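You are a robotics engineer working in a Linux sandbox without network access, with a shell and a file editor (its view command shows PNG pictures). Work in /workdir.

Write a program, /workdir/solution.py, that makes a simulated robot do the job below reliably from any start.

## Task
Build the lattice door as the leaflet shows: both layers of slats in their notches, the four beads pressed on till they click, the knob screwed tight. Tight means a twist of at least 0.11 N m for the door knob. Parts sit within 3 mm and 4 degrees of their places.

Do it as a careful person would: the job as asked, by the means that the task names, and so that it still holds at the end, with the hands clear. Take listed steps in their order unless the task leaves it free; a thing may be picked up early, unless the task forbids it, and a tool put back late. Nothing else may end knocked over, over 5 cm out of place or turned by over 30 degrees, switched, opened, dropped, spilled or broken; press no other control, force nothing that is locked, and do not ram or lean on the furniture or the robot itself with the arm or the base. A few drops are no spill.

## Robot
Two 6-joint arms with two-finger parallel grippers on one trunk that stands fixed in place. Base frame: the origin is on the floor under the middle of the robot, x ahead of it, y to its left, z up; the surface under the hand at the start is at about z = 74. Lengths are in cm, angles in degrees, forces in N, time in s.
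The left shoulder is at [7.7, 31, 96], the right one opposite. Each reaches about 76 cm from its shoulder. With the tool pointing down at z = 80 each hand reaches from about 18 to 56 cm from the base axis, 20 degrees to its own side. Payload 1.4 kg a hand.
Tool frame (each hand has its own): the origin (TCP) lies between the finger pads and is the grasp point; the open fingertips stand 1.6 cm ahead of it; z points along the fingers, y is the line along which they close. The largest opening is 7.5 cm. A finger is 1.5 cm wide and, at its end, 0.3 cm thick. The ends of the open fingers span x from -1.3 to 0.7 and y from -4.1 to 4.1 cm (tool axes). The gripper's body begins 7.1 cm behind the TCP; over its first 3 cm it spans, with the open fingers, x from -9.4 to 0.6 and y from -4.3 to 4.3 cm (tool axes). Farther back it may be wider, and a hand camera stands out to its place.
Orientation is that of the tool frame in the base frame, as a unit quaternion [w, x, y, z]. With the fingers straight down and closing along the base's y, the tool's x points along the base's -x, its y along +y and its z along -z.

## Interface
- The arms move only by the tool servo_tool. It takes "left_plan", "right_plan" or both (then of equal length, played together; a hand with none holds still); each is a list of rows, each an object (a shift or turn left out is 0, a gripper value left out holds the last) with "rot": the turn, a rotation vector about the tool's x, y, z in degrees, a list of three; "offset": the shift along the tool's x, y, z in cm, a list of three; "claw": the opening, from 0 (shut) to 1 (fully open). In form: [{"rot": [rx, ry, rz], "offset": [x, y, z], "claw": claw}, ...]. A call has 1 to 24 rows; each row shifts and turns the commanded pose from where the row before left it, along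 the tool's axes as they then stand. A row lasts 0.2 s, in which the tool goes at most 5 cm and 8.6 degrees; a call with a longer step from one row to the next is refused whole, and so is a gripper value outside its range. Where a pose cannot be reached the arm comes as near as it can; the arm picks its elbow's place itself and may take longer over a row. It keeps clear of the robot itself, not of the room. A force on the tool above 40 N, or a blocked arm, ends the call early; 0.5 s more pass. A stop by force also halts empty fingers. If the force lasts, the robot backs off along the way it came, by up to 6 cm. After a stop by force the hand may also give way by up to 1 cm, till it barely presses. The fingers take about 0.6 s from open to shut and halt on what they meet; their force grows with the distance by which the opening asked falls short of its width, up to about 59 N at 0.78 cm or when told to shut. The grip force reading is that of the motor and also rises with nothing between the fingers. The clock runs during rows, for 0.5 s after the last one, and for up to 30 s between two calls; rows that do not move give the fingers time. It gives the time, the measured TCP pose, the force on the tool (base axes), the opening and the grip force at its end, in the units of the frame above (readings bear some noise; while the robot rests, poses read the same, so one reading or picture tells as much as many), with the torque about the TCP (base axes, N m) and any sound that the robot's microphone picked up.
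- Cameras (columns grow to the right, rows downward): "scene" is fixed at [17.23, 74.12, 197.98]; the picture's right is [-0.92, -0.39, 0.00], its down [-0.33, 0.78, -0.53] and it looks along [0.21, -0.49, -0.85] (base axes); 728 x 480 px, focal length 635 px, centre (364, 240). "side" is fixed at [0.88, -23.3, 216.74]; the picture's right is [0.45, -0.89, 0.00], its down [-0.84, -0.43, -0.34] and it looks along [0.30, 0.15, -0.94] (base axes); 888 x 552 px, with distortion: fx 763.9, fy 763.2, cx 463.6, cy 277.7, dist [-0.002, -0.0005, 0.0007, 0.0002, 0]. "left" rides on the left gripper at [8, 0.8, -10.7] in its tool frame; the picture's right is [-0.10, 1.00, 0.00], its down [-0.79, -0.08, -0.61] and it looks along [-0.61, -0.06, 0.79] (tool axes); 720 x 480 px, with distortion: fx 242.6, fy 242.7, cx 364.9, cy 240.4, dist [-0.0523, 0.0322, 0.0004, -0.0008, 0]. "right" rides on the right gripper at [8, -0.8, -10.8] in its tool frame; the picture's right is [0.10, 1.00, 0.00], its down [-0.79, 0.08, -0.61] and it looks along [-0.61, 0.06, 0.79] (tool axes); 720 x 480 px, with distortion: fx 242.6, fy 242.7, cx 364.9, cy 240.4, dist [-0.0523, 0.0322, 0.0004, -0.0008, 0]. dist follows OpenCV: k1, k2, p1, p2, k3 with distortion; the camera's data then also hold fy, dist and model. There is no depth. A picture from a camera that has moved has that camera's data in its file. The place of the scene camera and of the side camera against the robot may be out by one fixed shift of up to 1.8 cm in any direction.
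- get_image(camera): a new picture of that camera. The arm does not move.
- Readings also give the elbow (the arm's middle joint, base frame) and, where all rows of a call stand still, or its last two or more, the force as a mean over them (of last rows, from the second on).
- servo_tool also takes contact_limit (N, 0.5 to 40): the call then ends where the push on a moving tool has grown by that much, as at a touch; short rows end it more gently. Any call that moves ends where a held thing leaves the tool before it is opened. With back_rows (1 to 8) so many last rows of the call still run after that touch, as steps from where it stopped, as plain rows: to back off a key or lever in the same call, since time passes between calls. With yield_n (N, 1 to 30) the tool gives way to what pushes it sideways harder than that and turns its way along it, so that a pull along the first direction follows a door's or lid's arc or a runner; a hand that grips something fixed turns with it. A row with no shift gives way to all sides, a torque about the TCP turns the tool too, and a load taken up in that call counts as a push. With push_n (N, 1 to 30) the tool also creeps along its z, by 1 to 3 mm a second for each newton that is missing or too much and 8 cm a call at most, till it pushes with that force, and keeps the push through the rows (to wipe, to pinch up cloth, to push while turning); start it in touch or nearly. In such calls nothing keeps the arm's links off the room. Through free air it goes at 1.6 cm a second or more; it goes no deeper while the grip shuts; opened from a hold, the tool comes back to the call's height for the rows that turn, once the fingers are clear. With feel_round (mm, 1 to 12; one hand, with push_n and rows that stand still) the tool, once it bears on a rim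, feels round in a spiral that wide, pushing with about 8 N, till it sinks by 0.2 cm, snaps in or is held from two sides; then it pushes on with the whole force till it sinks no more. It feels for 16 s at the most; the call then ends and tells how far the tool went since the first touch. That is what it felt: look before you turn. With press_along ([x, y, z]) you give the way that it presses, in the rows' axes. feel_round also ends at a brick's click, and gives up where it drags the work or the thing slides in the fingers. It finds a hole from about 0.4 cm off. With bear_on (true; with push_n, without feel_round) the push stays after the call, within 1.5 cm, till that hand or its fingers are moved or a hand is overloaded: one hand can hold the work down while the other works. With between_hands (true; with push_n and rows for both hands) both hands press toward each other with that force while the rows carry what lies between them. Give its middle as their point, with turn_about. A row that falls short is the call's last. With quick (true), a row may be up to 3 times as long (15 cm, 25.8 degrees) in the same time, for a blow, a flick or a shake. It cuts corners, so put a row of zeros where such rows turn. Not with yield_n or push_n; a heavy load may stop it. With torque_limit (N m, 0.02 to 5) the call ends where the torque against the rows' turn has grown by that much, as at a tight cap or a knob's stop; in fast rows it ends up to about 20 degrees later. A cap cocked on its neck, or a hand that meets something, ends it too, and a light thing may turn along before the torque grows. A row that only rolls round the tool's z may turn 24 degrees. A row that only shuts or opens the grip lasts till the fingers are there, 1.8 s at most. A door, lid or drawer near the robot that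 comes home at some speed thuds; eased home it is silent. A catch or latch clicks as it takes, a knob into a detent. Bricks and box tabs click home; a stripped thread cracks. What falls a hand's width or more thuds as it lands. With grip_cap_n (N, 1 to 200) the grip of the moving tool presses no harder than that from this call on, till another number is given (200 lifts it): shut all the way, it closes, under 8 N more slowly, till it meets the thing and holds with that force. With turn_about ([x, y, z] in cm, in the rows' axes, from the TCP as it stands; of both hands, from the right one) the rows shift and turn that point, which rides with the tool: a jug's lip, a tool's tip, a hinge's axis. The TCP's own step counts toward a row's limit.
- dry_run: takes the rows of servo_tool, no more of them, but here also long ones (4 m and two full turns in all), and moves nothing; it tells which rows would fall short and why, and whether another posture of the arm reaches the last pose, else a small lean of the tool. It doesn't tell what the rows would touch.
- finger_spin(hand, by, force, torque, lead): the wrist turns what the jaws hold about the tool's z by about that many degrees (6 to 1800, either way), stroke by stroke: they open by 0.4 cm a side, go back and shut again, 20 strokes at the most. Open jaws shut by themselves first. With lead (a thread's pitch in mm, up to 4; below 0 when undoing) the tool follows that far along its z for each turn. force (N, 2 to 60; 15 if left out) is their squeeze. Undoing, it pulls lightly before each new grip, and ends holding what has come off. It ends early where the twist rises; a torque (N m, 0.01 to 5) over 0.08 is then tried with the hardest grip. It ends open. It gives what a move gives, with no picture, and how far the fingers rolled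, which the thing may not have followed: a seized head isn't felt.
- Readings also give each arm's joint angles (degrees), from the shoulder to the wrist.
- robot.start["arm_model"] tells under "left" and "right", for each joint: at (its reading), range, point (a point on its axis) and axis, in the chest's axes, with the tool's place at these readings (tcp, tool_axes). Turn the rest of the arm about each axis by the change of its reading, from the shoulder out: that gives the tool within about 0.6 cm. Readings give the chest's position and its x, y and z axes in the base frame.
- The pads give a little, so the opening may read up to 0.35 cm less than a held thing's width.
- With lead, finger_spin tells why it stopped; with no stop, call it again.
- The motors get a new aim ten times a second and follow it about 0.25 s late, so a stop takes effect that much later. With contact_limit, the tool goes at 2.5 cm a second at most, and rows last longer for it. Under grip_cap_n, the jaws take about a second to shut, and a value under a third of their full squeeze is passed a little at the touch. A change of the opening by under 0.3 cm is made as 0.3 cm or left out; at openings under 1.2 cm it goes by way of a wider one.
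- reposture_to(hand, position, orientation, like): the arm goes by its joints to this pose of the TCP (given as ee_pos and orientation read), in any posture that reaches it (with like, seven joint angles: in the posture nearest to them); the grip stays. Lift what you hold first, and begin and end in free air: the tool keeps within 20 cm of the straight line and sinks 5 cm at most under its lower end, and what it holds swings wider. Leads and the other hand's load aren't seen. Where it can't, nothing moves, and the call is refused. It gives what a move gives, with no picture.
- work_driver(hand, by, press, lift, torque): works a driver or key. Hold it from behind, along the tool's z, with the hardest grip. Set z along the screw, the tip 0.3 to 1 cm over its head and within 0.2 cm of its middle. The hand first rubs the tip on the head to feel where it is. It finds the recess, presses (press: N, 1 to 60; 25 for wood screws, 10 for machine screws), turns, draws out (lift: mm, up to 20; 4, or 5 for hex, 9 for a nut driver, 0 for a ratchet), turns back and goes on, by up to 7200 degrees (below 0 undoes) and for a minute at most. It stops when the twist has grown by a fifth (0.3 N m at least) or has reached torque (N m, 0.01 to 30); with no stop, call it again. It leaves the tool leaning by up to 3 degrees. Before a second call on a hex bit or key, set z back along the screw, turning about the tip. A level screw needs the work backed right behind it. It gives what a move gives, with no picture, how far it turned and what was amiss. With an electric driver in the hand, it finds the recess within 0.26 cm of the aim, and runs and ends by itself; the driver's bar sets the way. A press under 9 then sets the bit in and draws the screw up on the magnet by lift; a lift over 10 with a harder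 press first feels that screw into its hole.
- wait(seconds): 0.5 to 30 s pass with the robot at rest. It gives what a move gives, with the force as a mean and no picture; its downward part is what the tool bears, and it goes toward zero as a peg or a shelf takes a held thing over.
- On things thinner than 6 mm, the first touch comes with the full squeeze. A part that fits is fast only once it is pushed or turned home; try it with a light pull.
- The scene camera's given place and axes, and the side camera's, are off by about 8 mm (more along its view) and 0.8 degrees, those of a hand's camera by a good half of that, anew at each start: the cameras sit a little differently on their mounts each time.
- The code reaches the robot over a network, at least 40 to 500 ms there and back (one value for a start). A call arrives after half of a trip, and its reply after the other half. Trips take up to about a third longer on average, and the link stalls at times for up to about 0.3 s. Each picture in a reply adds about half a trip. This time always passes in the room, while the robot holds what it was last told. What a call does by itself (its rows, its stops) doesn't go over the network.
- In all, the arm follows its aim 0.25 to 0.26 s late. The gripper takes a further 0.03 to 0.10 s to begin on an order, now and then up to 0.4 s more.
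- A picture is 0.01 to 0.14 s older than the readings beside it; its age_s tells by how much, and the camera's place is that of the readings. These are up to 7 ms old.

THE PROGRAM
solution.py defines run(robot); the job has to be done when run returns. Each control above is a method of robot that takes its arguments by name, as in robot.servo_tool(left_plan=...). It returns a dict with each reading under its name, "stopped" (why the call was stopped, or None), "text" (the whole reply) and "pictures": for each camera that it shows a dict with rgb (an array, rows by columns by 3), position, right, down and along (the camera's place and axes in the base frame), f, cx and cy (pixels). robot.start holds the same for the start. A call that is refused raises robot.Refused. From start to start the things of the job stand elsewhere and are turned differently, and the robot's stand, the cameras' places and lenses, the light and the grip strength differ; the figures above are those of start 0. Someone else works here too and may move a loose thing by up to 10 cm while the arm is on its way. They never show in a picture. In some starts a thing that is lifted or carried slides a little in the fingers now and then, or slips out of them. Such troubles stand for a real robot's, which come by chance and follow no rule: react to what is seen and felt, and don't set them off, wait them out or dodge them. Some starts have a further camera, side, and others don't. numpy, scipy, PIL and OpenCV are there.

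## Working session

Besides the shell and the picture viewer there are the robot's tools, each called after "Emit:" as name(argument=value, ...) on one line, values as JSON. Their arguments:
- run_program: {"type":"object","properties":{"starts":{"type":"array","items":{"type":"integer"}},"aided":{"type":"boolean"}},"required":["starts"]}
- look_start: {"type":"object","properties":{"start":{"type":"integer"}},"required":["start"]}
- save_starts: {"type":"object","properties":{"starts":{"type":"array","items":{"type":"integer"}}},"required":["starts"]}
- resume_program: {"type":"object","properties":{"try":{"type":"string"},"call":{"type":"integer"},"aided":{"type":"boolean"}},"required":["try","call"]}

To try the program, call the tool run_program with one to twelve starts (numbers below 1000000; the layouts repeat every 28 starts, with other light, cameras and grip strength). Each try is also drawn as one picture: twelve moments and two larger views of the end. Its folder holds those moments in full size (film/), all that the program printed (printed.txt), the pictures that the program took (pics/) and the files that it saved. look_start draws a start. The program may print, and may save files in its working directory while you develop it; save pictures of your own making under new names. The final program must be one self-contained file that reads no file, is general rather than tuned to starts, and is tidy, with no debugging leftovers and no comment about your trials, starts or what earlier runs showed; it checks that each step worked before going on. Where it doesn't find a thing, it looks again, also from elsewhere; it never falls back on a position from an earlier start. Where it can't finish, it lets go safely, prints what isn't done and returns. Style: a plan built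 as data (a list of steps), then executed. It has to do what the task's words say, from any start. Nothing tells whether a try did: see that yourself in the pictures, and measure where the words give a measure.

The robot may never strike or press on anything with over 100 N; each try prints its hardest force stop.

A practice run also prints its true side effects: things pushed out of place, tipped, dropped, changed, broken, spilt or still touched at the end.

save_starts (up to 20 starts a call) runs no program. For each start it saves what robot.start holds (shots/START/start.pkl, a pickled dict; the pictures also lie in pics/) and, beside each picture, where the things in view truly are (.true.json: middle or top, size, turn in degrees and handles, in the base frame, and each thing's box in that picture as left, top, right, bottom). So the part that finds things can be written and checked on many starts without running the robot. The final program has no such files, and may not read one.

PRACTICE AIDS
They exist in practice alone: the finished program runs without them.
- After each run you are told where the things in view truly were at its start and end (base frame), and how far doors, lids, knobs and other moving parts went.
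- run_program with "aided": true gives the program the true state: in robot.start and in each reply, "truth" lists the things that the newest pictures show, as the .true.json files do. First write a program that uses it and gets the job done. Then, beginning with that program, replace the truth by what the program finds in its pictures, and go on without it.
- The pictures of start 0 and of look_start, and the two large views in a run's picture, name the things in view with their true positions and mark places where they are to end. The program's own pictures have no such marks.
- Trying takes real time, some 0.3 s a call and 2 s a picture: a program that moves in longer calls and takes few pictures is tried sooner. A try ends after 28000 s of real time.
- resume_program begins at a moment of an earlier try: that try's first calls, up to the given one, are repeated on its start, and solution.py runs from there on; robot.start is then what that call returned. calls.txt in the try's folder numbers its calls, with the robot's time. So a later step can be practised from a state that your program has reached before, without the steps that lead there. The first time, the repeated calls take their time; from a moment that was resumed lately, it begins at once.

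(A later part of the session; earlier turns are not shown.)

```bash
cd /workdir; cat src/p5_*.py
```

```text
# ---------------------------------------------------------------- reach

CARRY = 7.0
PARK = {side: hand_pose(28, 45 * side, 95, 20 * side) for side in (1, -1)}
# Points of the hand in tool axes: those that can meet the room, with their radii ...
HAND = np.array([(-9.4, 4.3, -5.4), (-9.4, -4.3, -5.4), (0.6, 4.6, -5.4), (0.6, -4.6, -5.4), (8, 0, -10.7)])
HAND_RADII = np.array([0.05, 0.05, 0.05, 0.05, 3.0])
# ... and those that the robot keeps off its own plate, with how far.
GUARDED = np.array([(-9.2, 4.3, -2.7), (-9.2, -4.3, -2.7), (0.6, 4.6, -2.7), (0.6, -4.6, -2.7), (8, 0, -10.7), (0, 0, TIP)])
GUARDED_RADII = np.array([3.7, 3.7, 3.7, 3.7, 4.9, 3.0])


def spine(kind):
    """Points along the underside of a part."""
    return vec(np.linspace(-0.5, 0.5, 9) * kind.size[0], 0, 0)


def to_plate(points, radii=0):
    return (norm(np.maximum(abs(points) - PLATE, 0), axis=-1) - radii).min(-1)


def lifting(solid):
    """The shifts that lift a part off the table, first out from under the robot's plate."""
    near = solid[abs(solid[:, 1]) < PLATE[1] + 8, 0].min(initial=100)
    outward = max(PLATE[0] + 4 - near, 0)
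    return pose([(0, 0, 1.6), (outward, 0, 1.8), (outward, 0, CARRY)])


def azimuth_of(side, points):
    offsets = points - shoulder(side)
    return np.degrees(np.arctan2(offsets[..., 1], offsets[..., 0]))


class Reach:
    """Tells how much room a hand has at its poses, and finds ways between them."""

    def __init__(self, door, table):
        self.door, self.table = door, table
        if table:
            knobs = [footprint(part.solid, 2.5) for part in table.parts if part.kind in KNOBS]
            self.to_high = distance_to(np.any(knobs + [footprint(door.solid)], axis=0))
            self.to_low = distance_to(np.any([footprint(thing.solid) for thing in table.parts + [door]], axis=0))

    def room(self, arm, tools, load=None):
        """The least margin in cm to the arm's limits, the robot and the things around; load is in tool axes."""
        q, slack = arm.joints_for(tools)
        hand = apply(tools, HAND)
        limits = [slack - 0.8, (np.minimum(q - JOINT_LOW, JOINT_HIGH - q).min(-1) - 4) / 3,
                  to_plate(apply(forward(arm.side, q), GUARDED), GUARDED_RADII),
                  norm((hand[..., -1, :] - shoulder(arm.side))[..., :2], axis=-1) - 9.5]
        margins = [np.min(limits, axis=0) - arm.caution]
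        if self.table:
            under = cells(hand)
            floor = np.select([self.to_high[under] < HAND_RADII + 1, self.to_low[under] < HAND_RADII + 4], [PIN_TOP + 0.2, 1.3], 0.6)
            margins.append(3 * (hand[..., 2] - HAND_RADII - TABLE - floor).min(-1))
            margins.append((self.table.to_tall[under] - HAND_RADII - 1.5).min(-1))
            if load is not None:
                load = apply(tools, load)
                margins += [to_plate(load) - 2.8, self.table.to_tall[cells(load)].min(-1) - 2]
        return np.min(margins, axis=0)

    def way(self, arm, start, end, load=None):
        """Poses that swing the hand round its shoulder from start to end, bulging where that needs room."""
        def polar(tool):
            x, y, z = tool[:3, 3] - shoulder(arm.side)
            azimuth, yaw = azimuth_of(arm.side, tool[:3, 3]), np.degrees(np.arctan2(-tool[0, 1], tool[1, 1]))
            tilt = twist(inv(flat(0, 0, 0, yaw)) @ tool @ inv(DOWN))[3:]
            return np.array([np.hypot(x, y), azimuth, z, wrap(yaw - azimuth), *tilt])

        first, last = polar(start), polar(end)
        count = int(max(norm(end[:3, 3] - start[:3, 3]) / 3.2, norm(last[3:] - first[3:]) / 6)) + 2
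        share = np.arange(1, count + 1) / count
        outward, upward = grid(np.arange(-14, 15, 2), [0, 3, 6, 10])
        bulge = np.minimum(1.3 * np.sin(np.pi * share), 1)
        radius, azimuth, z, yaw, *tilt = (first + share[:, None] * (last - first)).T
        ways = (pose(shoulder(arm.side)) @ flat(0, 0, 0, azimuth)
                @ flat(radius + outward[:, None] * bulge, 0, z + upward[:, None] * bulge, yaw) @ pose(turn=vec(*tilt)) @ DOWN)
        lack = np.maximum(0.5 - self.room(arm, ways, load)[:, :-1], 0)
        best = np.argmin(20 * lack.max(1) + 5 * lack.mean(1) + 0.1 * (abs(outward) + upward))
        if lack[best].max() > 0.5: trace("way", count, outward[best], upward[best], "LACK", lack[best].max())
        return ways[best]


def strain(room):
    """The cost of working with so little room."""
    return np.where(room >= 0, 2 / (np.maximum(room, 0) + 0.6), np.inf)


# ---------------------------------------------------------------- choosing grasps

HALF_TURNS = flat(0, 0, 0, [0, 180])
GRIP_PLAY = 1.1
# The middle of the finger pads, in tool axes.
PADS = pose((-0.25, 0, 0))
# A way to take a part, which lies at origin; a bar has its +x end on the camera's side of the hand.
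# It goes on either to its place, turned by turn, or to the spot: a Part that tells how to set it down.
Grasp = namedtuple("Grasp", "cost arm part origin tool turn spot")
# Where the shut fingertips come down, and how they move on from there.
Touch = namedtuple("Touch", "cost arm tool shift")


def finger_faces(opening):
    """Points on the fingers' outer faces, in tool axes."""
    z, share, side = grid(np.arange(1.2, -4, -0.7), np.linspace(0, 1, 4), [-1, 1])
    thick, back = (np.interp(-z, -FINGER[:, 0], FINGER[:, i]) for i in (1, 2))
    return vec(FINGER_FRONT + share * (back - FINGER_FRONT), side * (opening / 2 + thick), z)


def symmetries(kind):
    return {KNOB: flat(0, 0, 0, np.arange(0, 360, 15)), LYING_KNOB: HALF_TURNS[:1]}.get(kind, HALF_TURNS)


def grasps(kind):
    """Tool poses in a part's axes, where along it the fingertips are, and their costs."""
    if kind == KNOB:
        lean = np.arange(0, 46, 15)
        return hand_pose(0, 0, 2.4, 180, lean) @ pose((0, 0, -0.75)) @ inv(PADS), np.zeros(len(lean)), lean / 15
    if kind == LYING_KNOB:
        yaw, lean = grid([0, 180], np.arange(-42, 55, 4))
        return hand_pose(0.8, 0, 1.25, yaw, lean) @ pose((0.1, 0, -0.55)), np.zeros(len(yaw)), abs(lean) / 40
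    inset, lean = grid(np.arange(1.5, kind.size[0] - 1.4, 0.8), np.arange(-15, 46, 5))
    along = kind.size[0] / 2 - inset
    tools = hand_pose(along + 1.2 * np.sin(np.radians(lean)), 0, 1.72, 180, lean)
    return tools, along, abs(lean - 8) / 15 + abs(inset - 7) / 3


def rests(kind):
    """The ways to set a part down, the better first: each the kind that it then is, with its axes in the present ones."""
    return [(KNOB, LYING)] * (kind == LYING_KNOB) + [(kind, np.eye(4))]


def anchor(kind):
    """How far from its middle a part is held in its place: at its ends or by its pins."""
    return PIN_OFFSET if kind in BEADS else kind.size[0] / 2


def tilted(place, back=0.0, aside=0.0, up=0.0, rise=0.0, swing=0.0):
    """A bar in its seat's axes: the near end drawn back, aside and up, the far end higher still by rise
    and swung round the near one."""
    span = anchor(place.kind)
    return flat(span - back, aside, up, swing) @ pose(turn=(0, np.degrees(rise / span / 2), 0)) @ pose((-span, 0, 0))


def stages(place):
    """The poses, in its seat's axes, that a part passes on its way in."""
    passed = [np.eye(4), pose((0, 0, CARRY - place.pose[2, 3]))]
    if place.kind == KNOB:
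        return passed + list(flat(0, 0, 0, [-50, 50]))
    return passed + [tilted(place, back=1, rise=1.8)] * (place.kind in SLATS)


def strokes(kind):
    """Ways to push a part, in its axes: the point that the fingertips meet, the way out from it, and the part's move.
    A bar swings round its other end or slides along; the knob rolls, and a bar on edge falls over."""
    length, width, height = kind.size
    if kind not in BARS:
        turns = symmetries(KNOB if kind in KNOBS else kind)
        return [(vec(0, 0, height - 0.8) + out * width / 2, out, (*-4 * out, 0, 0, 0), np.zeros(3)) for out in turns[:, :3, 1]]
    swings = [(vec(end * (length / 2 - 1.5), side * width / 2, 0.1), vec(0, side, 0),
               (0, 0, 0, 0, 0, -end * side * angle), vec(-0.4 * end * length, 0, 0))
              for end, side, angle in zip(*grid([1, -1], [1, -1], [20, 40, 60]))]
    return swings + [(vec(end * length / 2, 0, 0.1), vec(end, 0, 0), (-end * way, 0, 0, 0, 0, 0), np.zeros(3))
                     for end, way in zip(*grid([1, -1], [5, 10, 15, 20]))]


def cheapest(options):
    return min((option for option in options if np.isfinite(option.cost)), key=lambda option: option.cost, default=None)


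class Chooser:
    """Weighs the ways to take parts from the table and to bring them to their places.
    Wariness is the extra gap that the fingers are to have beside them."""

    def __init__(self, arms, reach, wariness):
        self.arms, self.reach, self.wariness = arms, reach, wariness
        self.door, self.table = reach.door, reach.table

    def nearer_arm(self, point):
        return min(self.arms, key=lambda arm: norm(shoulder(arm.side) - point))

    def others(self, part, *reserved):
        """The distance to everything else that lies on the table, and to the reserved solids."""
        solids = [self.door.solid, *reserved] + [other.solid for other in self.table.parts if other is not part]
        return distance_to(np.any([footprint(solid) for solid in solids], axis=0))

    def taking(self, arm, kind, origins, tools, others):
        """The costs of these grasps on a part that lies at these origins."""
        poses = origins[..., None, :, :] @ tools
        room = np.minimum(self.reach.room(arm, poses), self.reach.room(arm, raised(poses, CARRY)))
        opening = kind.size[1] + GRIP_PLAY
        tips = vec(*grid([-1.2, 0.5], np.array([-1, 1]) * (opening + 0.5) / 2, 0.8))
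        gap = np.minimum(others[cells(apply(poses, tips))].min(-1), self.door.distance(apply(poses, finger_faces(opening))))
        return strain(room) + np.where(gap > 0.2 + self.wariness, 5 * np.maximum(1 + self.wariness - gap, 0), np.inf)

    def placing(self, arm, place, door=None):
        """The costs of a part's grasps at a place, for each way round."""
        tools, along, costs = grasps(place.kind)
        seats = ((self.door.pose if door is None else door) @ place.pose @ symmetries(place.kind))[:, None]
        room = np.min([self.reach.room(arm, seats @ stage @ tools) for stage in stages(place)], axis=0)
        fits = (abs(along) <= place.leeway) & (place.kind.size[0] / 2 - along < 9)
        if place.kind == KNOB:
            fits &= tools[:, 2, 2] < -0.99
        return np.where(fits, costs + 2 * strain(room), np.inf)

    def serving(self, arm, kind, place):
        """The costs of a part's grasps for its next move toward the place, if it has one."""
        tools, _, costs = grasps(kind)
        if place is None:
            return costs
        if kind == place.kind:
            return self.placing(arm, place).min(0)
        upright = raised(inv(LYING) @ tools, TABLE)
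        clear = np.minimum(*[(apply(poses, HAND)[..., 2] - HAND_RADII).min(-1) for poses in (upright, raised(tools, TABLE))])
        return strain(3 * (clear - TABLE - 0.6))

    def direct(self, part, place, others):
        """The cheapest grasp that brings a part straight to a place, or None."""
        tools, origins, options = grasps(part.kind)[0], part.pose @ symmetries(part.kind), []
        for arm in self.arms if part.kind == place.kind else []:
            total = self.taking(arm, part.kind, origins, tools, others)[:, None] + self.placing(arm, place)
            end, turn, index = np.unravel_index(total.argmin(), total.shape)
            options.append(Grasp(total.min(), arm, part, origins[end], tools[index], symmetries(part.kind)[turn], None))
        return cheapest(options)

    def spots(self, kind, place, others):
        """Free spots for a part, and the costs of going on from there toward the place, straight or by a detour."""
        spots = flat(*grid(np.arange(22, 60, 2.5), np.arange(-55, 56, 2.5), [TABLE], np.arange(0, 360, 22.5)))
        free = np.min([others, self.table.to_edge, self.table.to_tall - 2], axis=0)
        gap = free[cells(apply(spots, spine(kind)))].min(-1) - kind.size[1] / 2
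        chosen = (gap > 1.6) & (to_plate(apply(spots, spine(kind))) > 4)
        spots, gap, onward = spots[chosen], gap[chosen], []
        for arm in self.arms:
            tools, serving = grasps(kind)[0], self.serving(arm, kind, place)
            best, detour = np.argsort(serving)[:12:3], 25 if np.isfinite(serving).any() else 50
            onward.append((self.taking(arm, kind, spots, tools[best], others) + serving[best]).min(1))
            onward.append(self.taking(arm, kind, spots, tools[:13][::-3 if kind in BARS else 1], others).min(1) + detour)
        costs = np.min(onward, axis=0) + 6 / np.minimum(gap, 6)
        return spots[np.isfinite(costs)], costs[np.isfinite(costs)]

    def putting(self, arm, kind, tool, spots, costs, others):
        """The cheapest of these spots to set down a part that is held by this grasp, and its cost."""
        if not len(spots):
            return np.inf, None
        costs = costs + self.taking(arm, kind, spots, tool[None], others)[:, 0]
        return costs.min(), Part(kind, spots[costs.argmin()])

    def transfer(self, part, place, *reserved):
        """The cheapest grasp that brings a part to a spot from which it can go on, or None."""
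        if part.kind not in BARS + KNOBS:
            return None
        tools, _, costs = grasps(part.kind)
        origins, others, options = part.pose @ symmetries(part.kind), self.others(part, *reserved), []
        takings = [self.taking(arm, part.kind, origins, tools, self.others(part)) + costs for arm in self.arms]
        for kind, axes in rests(part.kind) if np.isfinite(takings).any() else []:
            spots = self.spots(kind, place, others)
            for arm, taking in zip(self.arms, takings):
                if kind != part.kind:
                    taking = taking + self.serving(arm, part.kind, KNOB_PLACE)
                for end, index in zip(*np.unravel_index(np.argsort(taking, axis=None)[:12], taking.shape)):
                    if np.isfinite(taking[end, index]):
                        cost, spot = self.putting(arm, kind, inv(axes) @ tools[index], *spots, others)
                        options.append(Grasp(taking[end, index] + cost, arm, part, origins[end], tools[index], None, spot))
            if cheapest(options):
                break
        return cheapest(options)

    def retrieving(self, part):
        """The cheapest grasp on a bar that lies on top of other things, or None."""
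        tools, _, costs = grasps(part.kind)
        origins, heights = part.pose @ HALF_TURNS, relief(self.door, self.table.parts)
        poses = origins[:, None] @ tools
        beside = np.array([-2, -1, 1, 2]) * 0.4 + np.array([-1, -1, 1, 1]) * part.kind.size[1] / 2
        tips = apply(poses, vec(*grid([-1, 0, 0.5], beside, [TIP])))
        clashes = np.maximum(TABLE + heights[cells(tips)] - tips[..., 2], 0).max(-1)
        options = []
        for arm in self.arms:
            total = strain(np.minimum(*[self.reach.room(arm, raised(poses, up)) for up in (0, CARRY - 3)])) + costs + 20 * clashes
            end, index = np.unravel_index(total.argmin(), total.shape)
            options.append(Grasp(total.min(), arm, part, origins[end], tools[index], None, None))
        return cheapest(options)

    def part_for(self, place):
        """The part for a place, leaving fit parts for the other open places of its kind."""
        places = [place] + [other for other in PLACES if other.kind == place.kind and other not in self.door.filled + [place]]
        parts = [part for part in self.table.parts if part.kind.name.endswith(place.kind.name)]
        if not parts:
            raise Trouble(f"no {place.kind.name} is to be seen")
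        costs = np.zeros((len(places), len(parts)))
        for column, part in enumerate(parts):
            others, nearer = self.others(part), self.nearer_arm(part.pose[:3, 3])
            for row, other in enumerate(places):
                grasp = self.direct(part, other, others)
                detour = 40 + norm(part.pose[:2, 3]) / 10 + min(self.placing(nearer, other).min(), 40)
                costs[row, column] = grasp.cost if grasp else detour
        costs[0] *= 1.1
        trace("costs", costs[0])
        return parts[linear_sum_assignment(costs[:len(parts)])[1][0]]

    def outlook(self, arm, points, direction):
        """The pose from which a hand's camera sees these points best, slanting from this direction."""
        middle = points.mean(0)
        x, y, z, yaw, lean = grid(np.arange(-18, 13, 3), np.arange(-15, 16, 3), TABLE + np.array([9, 13, 17]),
                                  np.arange(-90, 91, 30), [-15, 0, 15, 30])
        tools = hand_pose(middle[0] + x, middle[1] + y, z, azimuth_of(arm.side, middle) + yaw, lean)
        cameras = tools @ arm.mount()
        seen, rays = apply(inv(cameras), points), cameras[:, None, :3, 3] - points
        across, down = (seen[..., i] / np.maximum(seen[..., 2], 0.5) for i in (0, 1))
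        clear = (abs(across) < 1.3) & (abs(down) < 0.85) & ((down < -0.15) | (abs(across) > 0.35 + 0.9 * down))
        slant = (rays @ direction / rays[..., 2]).mean(1)
        turn = norm(twist(inv(arm.goal) @ tools)[:, 3:], axis=1)
        costs = (strain(self.reach.room(arm, tools)) + 40 * (1 - clear.mean(1)) + 8 * abs(slant - 0.6)
                 + norm(rays, axis=-1).max(1) / 4 + turn / 60)
        trace("outlook", costs.min(), clear[costs.argmin()].mean(), slant[costs.argmin()], turn[costs.argmin()])
        return tools[costs.argmin()]

    def touching(self, arm, tip, shift, most_tilt, spare_door=False):
        """The cheapest way to set the shut fingertips on this point and to move them by the shift."""
        tilt, roll = grid(np.arange(-min(most_tilt, 24), most_tilt + 1, 4), np.arange(-105, 106, 15))
        tools = hand_pose(*tip, azimuth_of(arm.side, tip), tilt) @ pose((0, 0, -TIP), vec(0, 0, roll))
        room = np.min([self.reach.room(arm, pose(way) @ raised(tools, up)) for way in (0 * shift, shift) for up in (0, CARRY)], axis=0)
        costs = strain(room) + abs(tilt - 8) / 12 + abs(roll) / 90 + 2 * np.maximum(-tools[:, :3, 0] @ shift / (norm(shift) + 1), 0)
        if spare_door:
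            sweep = apply(tools, finger_faces(0)) + np.linspace(0, 1, 9)[:, None, None, None] * shift
            costs += 15 * np.maximum(0.7 - self.door.distance(sweep).min(0), 0)
        return Touch(costs.min(), arm, tools[costs.argmin()], shift)

    def awkwardness(self, kind, where, others):
        """How hard it is to take a part that lies there."""
        taking = min(self.taking(arm, kind, where @ symmetries(kind), grasps(kind)[0], others).min() for arm in self.arms)
        points = apply(where, spine(kind))
        hemmed_in = max(4.5 - self.door.distance(points[:, None]).max(), 0)
        return min(taking, 12) + 6 * hemmed_in + min(norm(points - shoulder(arm.side), axis=1).min() for arm in self.arms) / 2

    def raking(self, part):
        """The best stroke that pushes a part to where a hand can take it, or None."""
        others, options = self.others(part), []
        free = np.min([others, self.table.to_edge - 2, self.table.to_tall - 2], axis=0)
        for point, out, move, pivot in strokes(part.kind):
            way = part.pose @ pose(pivot) @ nudge(np.outer([0.4, 0.7, 1], move)) @ pose(-pivot)
            if self.table.to_edge[cells(way[-1][:3, 3])] < min(4, self.table.to_edge[cells(part.pose[:3, 3])]):
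                continue
            unturned = pose(apply(way[-1], point) - apply(part.pose, point)) @ part.pose
            crowding = np.maximum(2.5 - free[cells(apply(np.array([*way, unturned]), spine(part.kind)))], 0).max(-1)
            cost = self.awkwardness(part.kind, way[-1], others) + 5 * crowding[:-1].mean() + 2 * crowding[-1]
            for behind in (2.4, 1.5, 0.7):
                start, end = apply(part.pose, point + behind * out), apply(way[-1], point + 0.8 * out)
                for arm in self.arms if others[cells(start)] > 0.9 else []:
                    touch = self.touching(arm, start, end - start, 56, spare_door=True)
                    options.append(touch._replace(cost=cost + touch.cost + 4 / behind))
        return cheapest(options)
```

```bash
cd /workdir; cat src/p6_*.py
```

```text
# ---------------------------------------------------------------- looking and handling

# Where the left hand looks from in a survey: x, y, z, yaw, lean. The right hand mirrors it.
SURVEY = [(28, 45, 95, 20, 0), (42, 50, 102, 20, 30), (42, 24, 102, -8, 30),
          (28, 22, 95, -15, 0), (28, 4, 95, -25, 0), (38, 4, 101, -20, 22)]
FURTHER_LOOKS = [(36, 36, 98, 0, 10), (32, 54, 97, -10, 10)]
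# Close looks at the door for the calibration: distance short of its middle, z, yaw, lean, bank.
CLOSE_LOOKS = [(4, 86, 0, 20, 0), (10, 86, 60, 0, 0), (8, 88, 0, 10, 20), (10, 86, -60, 0, 0), (8, 88, 0, 10, -20), (10, 84, 0, 0, 0)]

# What a hand holds: the part's kind and its pose in tool axes.
Load = namedtuple("Load", "kind pose")


def squared(held):
    """A part's pose in tool axes once the pads have squared it up between them."""
    across = held[:3, 1] * np.sign(held[1, 1])
    return pose(held[:3, 3] * [1, 0, 1], np.degrees(np.cross(across, (0, 1, 0)))) @ pose(-held[:3, 3]) @ held


def bar_score(fit, kind):
    """How well a bar fits, with extra weight on its +x end and the hole beside it."""
    marks = (fit.points[:, 0] > 0) & (abs(fit.points[:, 1]) < kind.size[1] / 2 - 0.01)
    return fit.score + 0.2 * fit.matched[marks].sum() / max(marks.sum(), 10)


class Bench:
    """The arms, and what they have found out about the door and the table."""

    def __init__(self, robot):
        self.sounds = []
        self.arms = [Arm(robot, name, self.sounds) for name in ("left", "right")]
        self.door, self.table = Door(), None
        self.unfinished = None
        self.fallen = None
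        self.slides = 0
        self.wariness = 0.0

    @property
    def clicked(self):
        return self.sounds[-1:] in (["snap"], ["click"])

    @property
    def reach(self):
        return Reach(self.door, self.table)

    @property
    def chooser(self):
        return Chooser(self.arms, self.reach, self.wariness)

    def swing(self, arm, goal, **options):
        load = arm.held and apply(arm.held.pose, spine(arm.held.kind))
        arm.move(self.reach.way(arm, arm.goal, goal, load), speed=4.5, **options)
        arm.recover_aim()

    def park(self, arm):
        if norm(twist(inv(arm.goal) @ PARK[arm.side])[:3]) > 4:
            self.swing(arm, PARK[arm.side])

    def travel(self, arm, goal, **options):
        """Takes a hand through free air to the goal, with the other one out of its way."""
        self.park(next(other for other in self.arms if other is not arm))
        self.swing(arm, goal, **options)

    def look_from(self, arm, goal, **options):
        self.travel(arm, goal, **options)
        return View(arm)

    def look_round(self, arm, looks=SURVEY, opening=MAX_OPENING):
        return [self.look_from(arm, hand_pose(x, y * arm.side, z, yaw * arm.side, lean), opening=opening)
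                for x, y, z, yaw, lean in looks]

    def look_at(self, points, direction):
        """A close picture of these points by the nearer hand, slanting from this direction."""
        arm = self.chooser.nearer_arm(points.mean(0))
        return self.look_from(arm, self.chooser.outlook(arm, points, direction), opening=0)

    def map_table(self, views):
        """Finds the parts in these pictures; if some are missing, looks behind the frame's rails and from elsewhere too."""
        self.table = Table(views, self.door)
        if len(self.table.parts) + len(self.door.filled) < len(PLACES):
            trace("SECOND SURVEY", len(self.table.parts))
            strip = vec(FRAME_SIZE / 2 + 2, np.linspace(-12, 12, 5), 0)
            sides = self.door.pose @ flat(0, 0, 0, [0, 90, 180, 270])
            further = [self.look_at(apply(side, strip), side[:3, 0]) for side in sides]
            further += [view for arm in self.arms for view in self.look_round(arm, FURTHER_LOOKS, opening=0)]
            self.table = Table(views + further, self.door, self.table.top)

    def facing_door(self, arm, short, z, yaw, lean, bank):
        """A pose on the line from the shoulder to the door's middle, short of it and within easy reach."""
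        middle = self.door.pose[:3, 3]
        radius = min(norm((middle - shoulder(arm.side))[:2]) - short, 52 if lean > 15 else 46)
        return flat(*shoulder(arm.side)[:2], 0, azimuth_of(arm.side, middle)) @ hand_pose(radius, 0, z, yaw, lean, bank)

    def get_bearings(self):
        """Finds the door, calibrates both arms on it and surveys the table."""
        sightings, strays, fingers, wide, close = [], [], [], [], []
        self.door.pose = None
        for arm in self.arms:
            arm.errors = USUAL_ERRORS

        def sight(view, fit):
            """Adds a picture to the calibration. Returns whether it agrees with the others."""
            if not is_door(fit) or len(fit.points) < 260:
                return False
            sightings.append((view.arm, view.q, inv(view.camera) @ fit.pose))
            where, misfits = calibrate(self.arms, sightings, fingers, self.door.pose)
            trace("sight", fit.score, len(fit.points), "misfit", misfits.mean(), misfits.max())
            agrees = misfits.max() < 0.55 and norm(view.arm.errors[16:]) < 0.9
            if not agrees:
                strays.append(sightings.pop())
                if len(strays) > 2 or not sightings:
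                    raise Trouble("the door frame has moved")
                where, _ = calibrate(self.arms, sightings, fingers, self.door.pose)
            self.door.pose = where
            return agrees

        def look_closely(arm, look):
            close.append(self.look_from(arm, self.facing_door(arm, *look)))
            return sight(close[-1], self.door.fit(close[-1], self.door.pose))

        for arm in self.arms:
            views = self.look_round(arm)
            fingers += [(arm, tip) for tip in map(locate_fingers, views) if tip is not None]
            view, fit = self.search_door(views[-3:])
            sight(view, fit)
            for look in CLOSE_LOOKS:
                look_closely(arm, look)
            for other in views[2:]:
                if other is not view:
                    sight(other, self.door.fit(other, self.door.pose))
            if sum(seer is arm for seer, _, _ in sightings) < 5:
                raise Trouble("the door frame is not seen well enough")
            wide += views
        # Both arms have met the door in one place only if the first still finds it there.
        if not any(look_closely(self.arms[0], look) for look in CLOSE_LOOKS[:2]):
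            raise Trouble("the door frame has moved")
        self.door.pose = max(self.door.pose @ HALF_TURNS, key=lambda way: sum(self.door.stud_sign(view, way) for view in close))
        self.map_table(wide)
        trace("door", self.door.pose[:2, 3], yaw_of(self.door.pose), [arm.errors for arm in self.arms])

    def search_door(self, views):
        """Finds the door in these pictures. Returns the one that shows it best, and the fit."""
        view, fit = max(((view, self.door.search(view)) for view in views), key=lambda pair: pair[1].matched.sum())
        turned = fit.pose @ flat(0, 0, 0, [0, 90, 180, 270])
        if self.door.pose is not None:
            turned = turned[[abs(yaw_of(inv(self.door.pose) @ turned)).argmin()]]
        fit = max((self.door.fit(view, guess) for guess in turned), key=lambda fit: fit.score)
        trace("door search", fit.score, len(fit.points), fit.pose[:3, 3], yaw_of(fit.pose))
        if not is_door(fit):
            raise Trouble("the door frame is not to be seen")
        self.door.pose = level(fit.pose)
        return view, fit

    def survey(self):
        """Looks over the whole table again."""
        left, right = (self.look_round(arm) for arm in self.arms)
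        self.search_door(left[-2:] + right[-2:])
        self.map_table(left + right)

    def see_door(self, view, *covered):
        """The door's pose as this arm meets it here; these solids may hide some of it."""
        held = view.arm.held
        if held:
            covered += (apply(view.tool @ held.pose, corners(held.kind.size)),)
        fit = self.door.fit(view, self.door.pose, covered)
        trace("door fit", fit.score, len(fit.points), twist(inv(self.door.pose) @ fit.pose))
        if not is_door(fit) or norm(apply(fit.pose, FRAME_BOX) - self.door.solid, axis=1).max() > 1.5:
            raise Trouble("the door frame is not where it was")
        self.door.pose = level(fit.pose)
        return fit.pose

    def see_load(self, view):
        """Measures how a bar lies in the fingers, and makes sure that it has not slid in them."""
        kind, held = view.arm.held
        fit_bar = partial(view.fit, hidden=view.gripper_mask(1), pivot=inv(held)[:3, 3])
        guess, edges, score = view.tool @ held, partial(bar_edges, kind), partial(bar_score, kind=kind)
        loosely, tightly = (0.6, 0.03, 0.4, 0.1, 6, 0.4), (0.3, 0.03, 0.02, 0.1, 0.2, 0.4)
        steady = fit_bar(edges, guess, tightly, (5, 3, 2))
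        rough = fit_bar(partial(bar_outline, kind), guess, loosely, (24, 14, 8), by_colour=True).pose
        tipped = [fit_bar(edges, start, loosely, (8, 5, 3, 2)) for start in (guess, rough)]
        shifts = inv(held)[0, 3] - np.arange(kind.size[0] / 2, -kind.size[0] / 2, -0.5)
        shifted = [fit_bar(edges, guess @ pose((shift, 0, 0)), tightly, (5, 3, 2)) for shift in shifts if 1.5 < abs(shift) < 10]
        slid = max(tipped + shifted, key=score)
        trace("load fit", steady.score, twist(inv(guess) @ steady.pose)[[0, 2, 4]], "gain", float(score(slid) - score(steady)), twist(inv(guess) @ slid.pose)[[0, 2, 4]])
        if score(slid) - score(steady) > 0.2 + 0.15 * self.slides:
            self.slides += 1
            view.arm.held = Load(kind, held @ pose(((inv(guess) @ slid.pose)[0, 3], 0, 0)))
            raise Trouble(f"the {kind.name} has slid in the fingers")
        view.arm.held = Load(kind, inv(view.tool) @ steady.pose)

    def sight_part(self, arm, part, origin, goal, opening):
        """Looks at a part from above the goal. Returns how far it is from where it was thought to be."""
        found = locate(self.look_from(arm, raised(goal, CARRY), opening=opening), part.kind, origin, self.door)
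        if not found:
            raise Trouble(f"the {part.kind.name} is not where it was")
        part.kind, part.pose = found.kind, found.pose
        return found.pose @ inv(origin)

    def take(self, grasp):
        """Takes a part from the table. Returns False if it lies otherwise than the grasp expects."""
        arm, part, kind = grasp.arm, grasp.part, grasp.part.kind
        goal = grasp.origin @ grasp.tool
        change = self.sight_part(arm, part, grasp.origin, goal, kind.size[1] + GRIP_PLAY)
        if part.kind != kind or abs(yaw_of(change)) > 12 or self.reach.room(arm, change @ goal) < -0.6:
            return False
        self.lower(arm, change @ goal)
        if arm.tool[2, 3] > goal[2, 3] + 0.62:
            self.wariness = min(self.wariness + 0.4, 1.2)
            raise Trouble(f"the fingers do not come down beside the {kind.name}")
        self.table.parts.remove(part)
        self.grip(arm, kind, part.pose)
        self.wariness = 0.0
        arm.move(lifting(part.solid) @ change @ goal, speed=2.5)
        if kind in BARS:
            self.see_load(View(arm))
        return True

    def lower(self, arm, goal):
        """Brings the open fingers down to the goal, making up for the joints' lag."""
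        arm.move([raised(goal, 1.5)], speed=2.5, rest=0)
        arm.move([goal], speed=0.35)
        short = arm.tool[2, 3] - goal[2, 3]
        if short > 0.25:
            arm.move([raised(goal, -min(short, 0.8))], speed=0.3)

    def grip(self, arm, kind, where):
        held = squared(inv(arm.tool) @ where)
        arm.grip(0)
        if abs(arm.width + 0.15 - kind.size[1]) > 0.3:
            arm.grip(max(arm.width, kind.size[1]) + GRIP_PLAY)
            raise Trouble(f"the fingers missed the {kind.name}")
        arm.held = Load(kind, held)

    def release(self, arm):
        kind, arm.held = arm.held.kind, None
        arm.grip(kind.size[1] + GRIP_PLAY)

    def rise(self, arm):
        arm.move([raised(arm.goal, max(TABLE + CARRY + 1.7 - arm.goal[2, 3], 0))], speed=2)

    def put_down(self, arm, spot):
        axes = dict(rests(arm.held.kind))[spot.kind]
        goal = spot.pose @ inv(arm.held.pose @ axes)
        self.travel(arm, raised(goal, CARRY))
        arm.move([raised(goal, 1)], speed=2, rest=0)
        arm.move([raised(goal, -0.25)], speed=0.4)
        self.table.parts.append(spot)
        self.release(arm)
        self.rise(arm)

    def drag(self, arm, start, shift, force):
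        """Sets the shut fingertips down at start and moves them by the shift, pushing with the force."""
        arm.move([raised(start, 1.5)], speed=2, rest=0)
        arm.move([start], speed=0.35, rest=0)
        way = pose(np.linspace(0, 1, int(norm(shift)) + 2)[:, None] * shift) @ start
        pushes = [arm.bearing(tool, apply(tool, [(0, 0, TIP)]), force * (1 if index else np.array([0, 0, 1])))
                  for index, tool in enumerate(way)]
        arm.follow(pushes, speed=0.9, rest=2)
        arm.move([pose(-0.5 * unit(shift)) @ arm.tool], speed=1)
        self.rise(arm)

    def rake(self, part):
        """Pushes a part that no hand can take as it lies."""
        touch, origin = self.chooser.raking(part), part.pose
        if not touch:
            raise Trouble(f"the {part.kind.name} is out of reach")
        trace("RAKE", touch.arm.name, part.kind, touch.cost, touch.tool[:3, 3], touch.tool[:3, 2], touch.shift)
        tip = apply(touch.tool, (0, 0, TIP))
        down = 1.2 * (tip[2] < TABLE + 0.5)
        change = self.sight_part(touch.arm, part, origin, touch.tool, 0)
        self.drag(touch.arm, pose(apply(change, tip) - tip) @ touch.tool, touch.shift, down * (unit(touch.shift) - (0, 0, 1)))
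        self.survey()

    def fetch(self, place):
        """Gets the part for a place into a hand that can bring it there. Returns the grasp."""
        for _ in range(8):
            chooser = self.chooser
            part = chooser.part_for(place)
            grasp = chooser.direct(part, place, chooser.others(part)) or chooser.transfer(part, place)
            trace("=====", place.name, place.pose[:2, 3], part.kind.name, part.pose[:2, 3], *([grasp.cost, grasp.arm.name, twist(grasp.tool @ pose(turn=(180, 0, 0)))] if grasp else []), *(["SPOT", grasp.spot.kind.name, grasp.spot.pose[:2, 3], yaw_of(grasp.spot.pose)] if grasp and grasp.spot else []))
            if not grasp:
                self.rake(part)
            elif self.take(grasp):
                if not grasp.spot:
                    return grasp
                self.put_down(grasp.arm, grasp.spot)
        raise Trouble(f"no hand can bring a {place.kind.name} to its place")

    def empty_hands(self):
        """Lifts the hands and sets down what they still hold."""
        for arm in self.arms:
            arm.follow([])
            if arm.held and abs(arm.width + 0.15 - arm.held.kind.size[1]) > 0.4:
                self.fallen = Part(arm.held.kind, arm.tool @ arm.held.pose)
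                self.release(arm)
            if norm(twist(inv(arm.aim) @ arm.reading)[:3]) > 12:
                arm.lose_aim()
            self.rise(arm)
            if arm.held:
                chooser, kind = self.chooser, arm.held.kind
                others = chooser.others(None)
                _, spot = chooser.putting(arm, kind, inv(arm.held.pose), *chooser.spots(kind, None, others), others)
                self.put_down(arm, spot)

    def retrieve(self, fallen):
        """Looks for a bar that has fallen, and moves it to a free spot if it lies on the door or on other parts."""
        where = level(fallen.pose)
        around = apply(where, np.vstack([spine(fallen.kind), circle(8, 8)]))
        views = [self.look_at(around, side * where[:3, 1]) for side in (1, -1)]
        fit = self.door.fit(views[-1], self.door.pose)
        if is_door(fit):
            self.door.pose = level(fit.pose)
        part = locate_fallen(views, fallen, self.door, self.table.parts)
        if not part or self.chooser.others(None)[footprint(part.solid)].min() > 0:
            return
        grasp = self.chooser.retrieving(part)
        if grasp:
            goal = grasp.origin @ grasp.tool
            trace("RETRIEVE", grasp.arm.name, grasp.cost, goal[:3, 3])
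            self.travel(grasp.arm, raised(goal, CARRY - 3), opening=part.kind.size[1] + 1.8)
            self.lower(grasp.arm, goal)
            self.fallen = part
            self.grip(grasp.arm, part.kind, grasp.origin)
            self.fallen = None
            grasp.arm.move([raised(goal, CARRY - 1)], speed=2)
            self.empty_hands()

    def regain(self):
        """After a trouble, brings the parts back to the table and looks it over."""
        self.empty_hands()
        fallen, self.fallen = self.fallen, None
        if fallen and fallen.kind not in KNOBS:
            self.retrieve(fallen)
        if self.table:
            self.survey()

    def withdraw(self):
        self.empty_hands()
        for arm in self.arms:
            self.park(arm)
```

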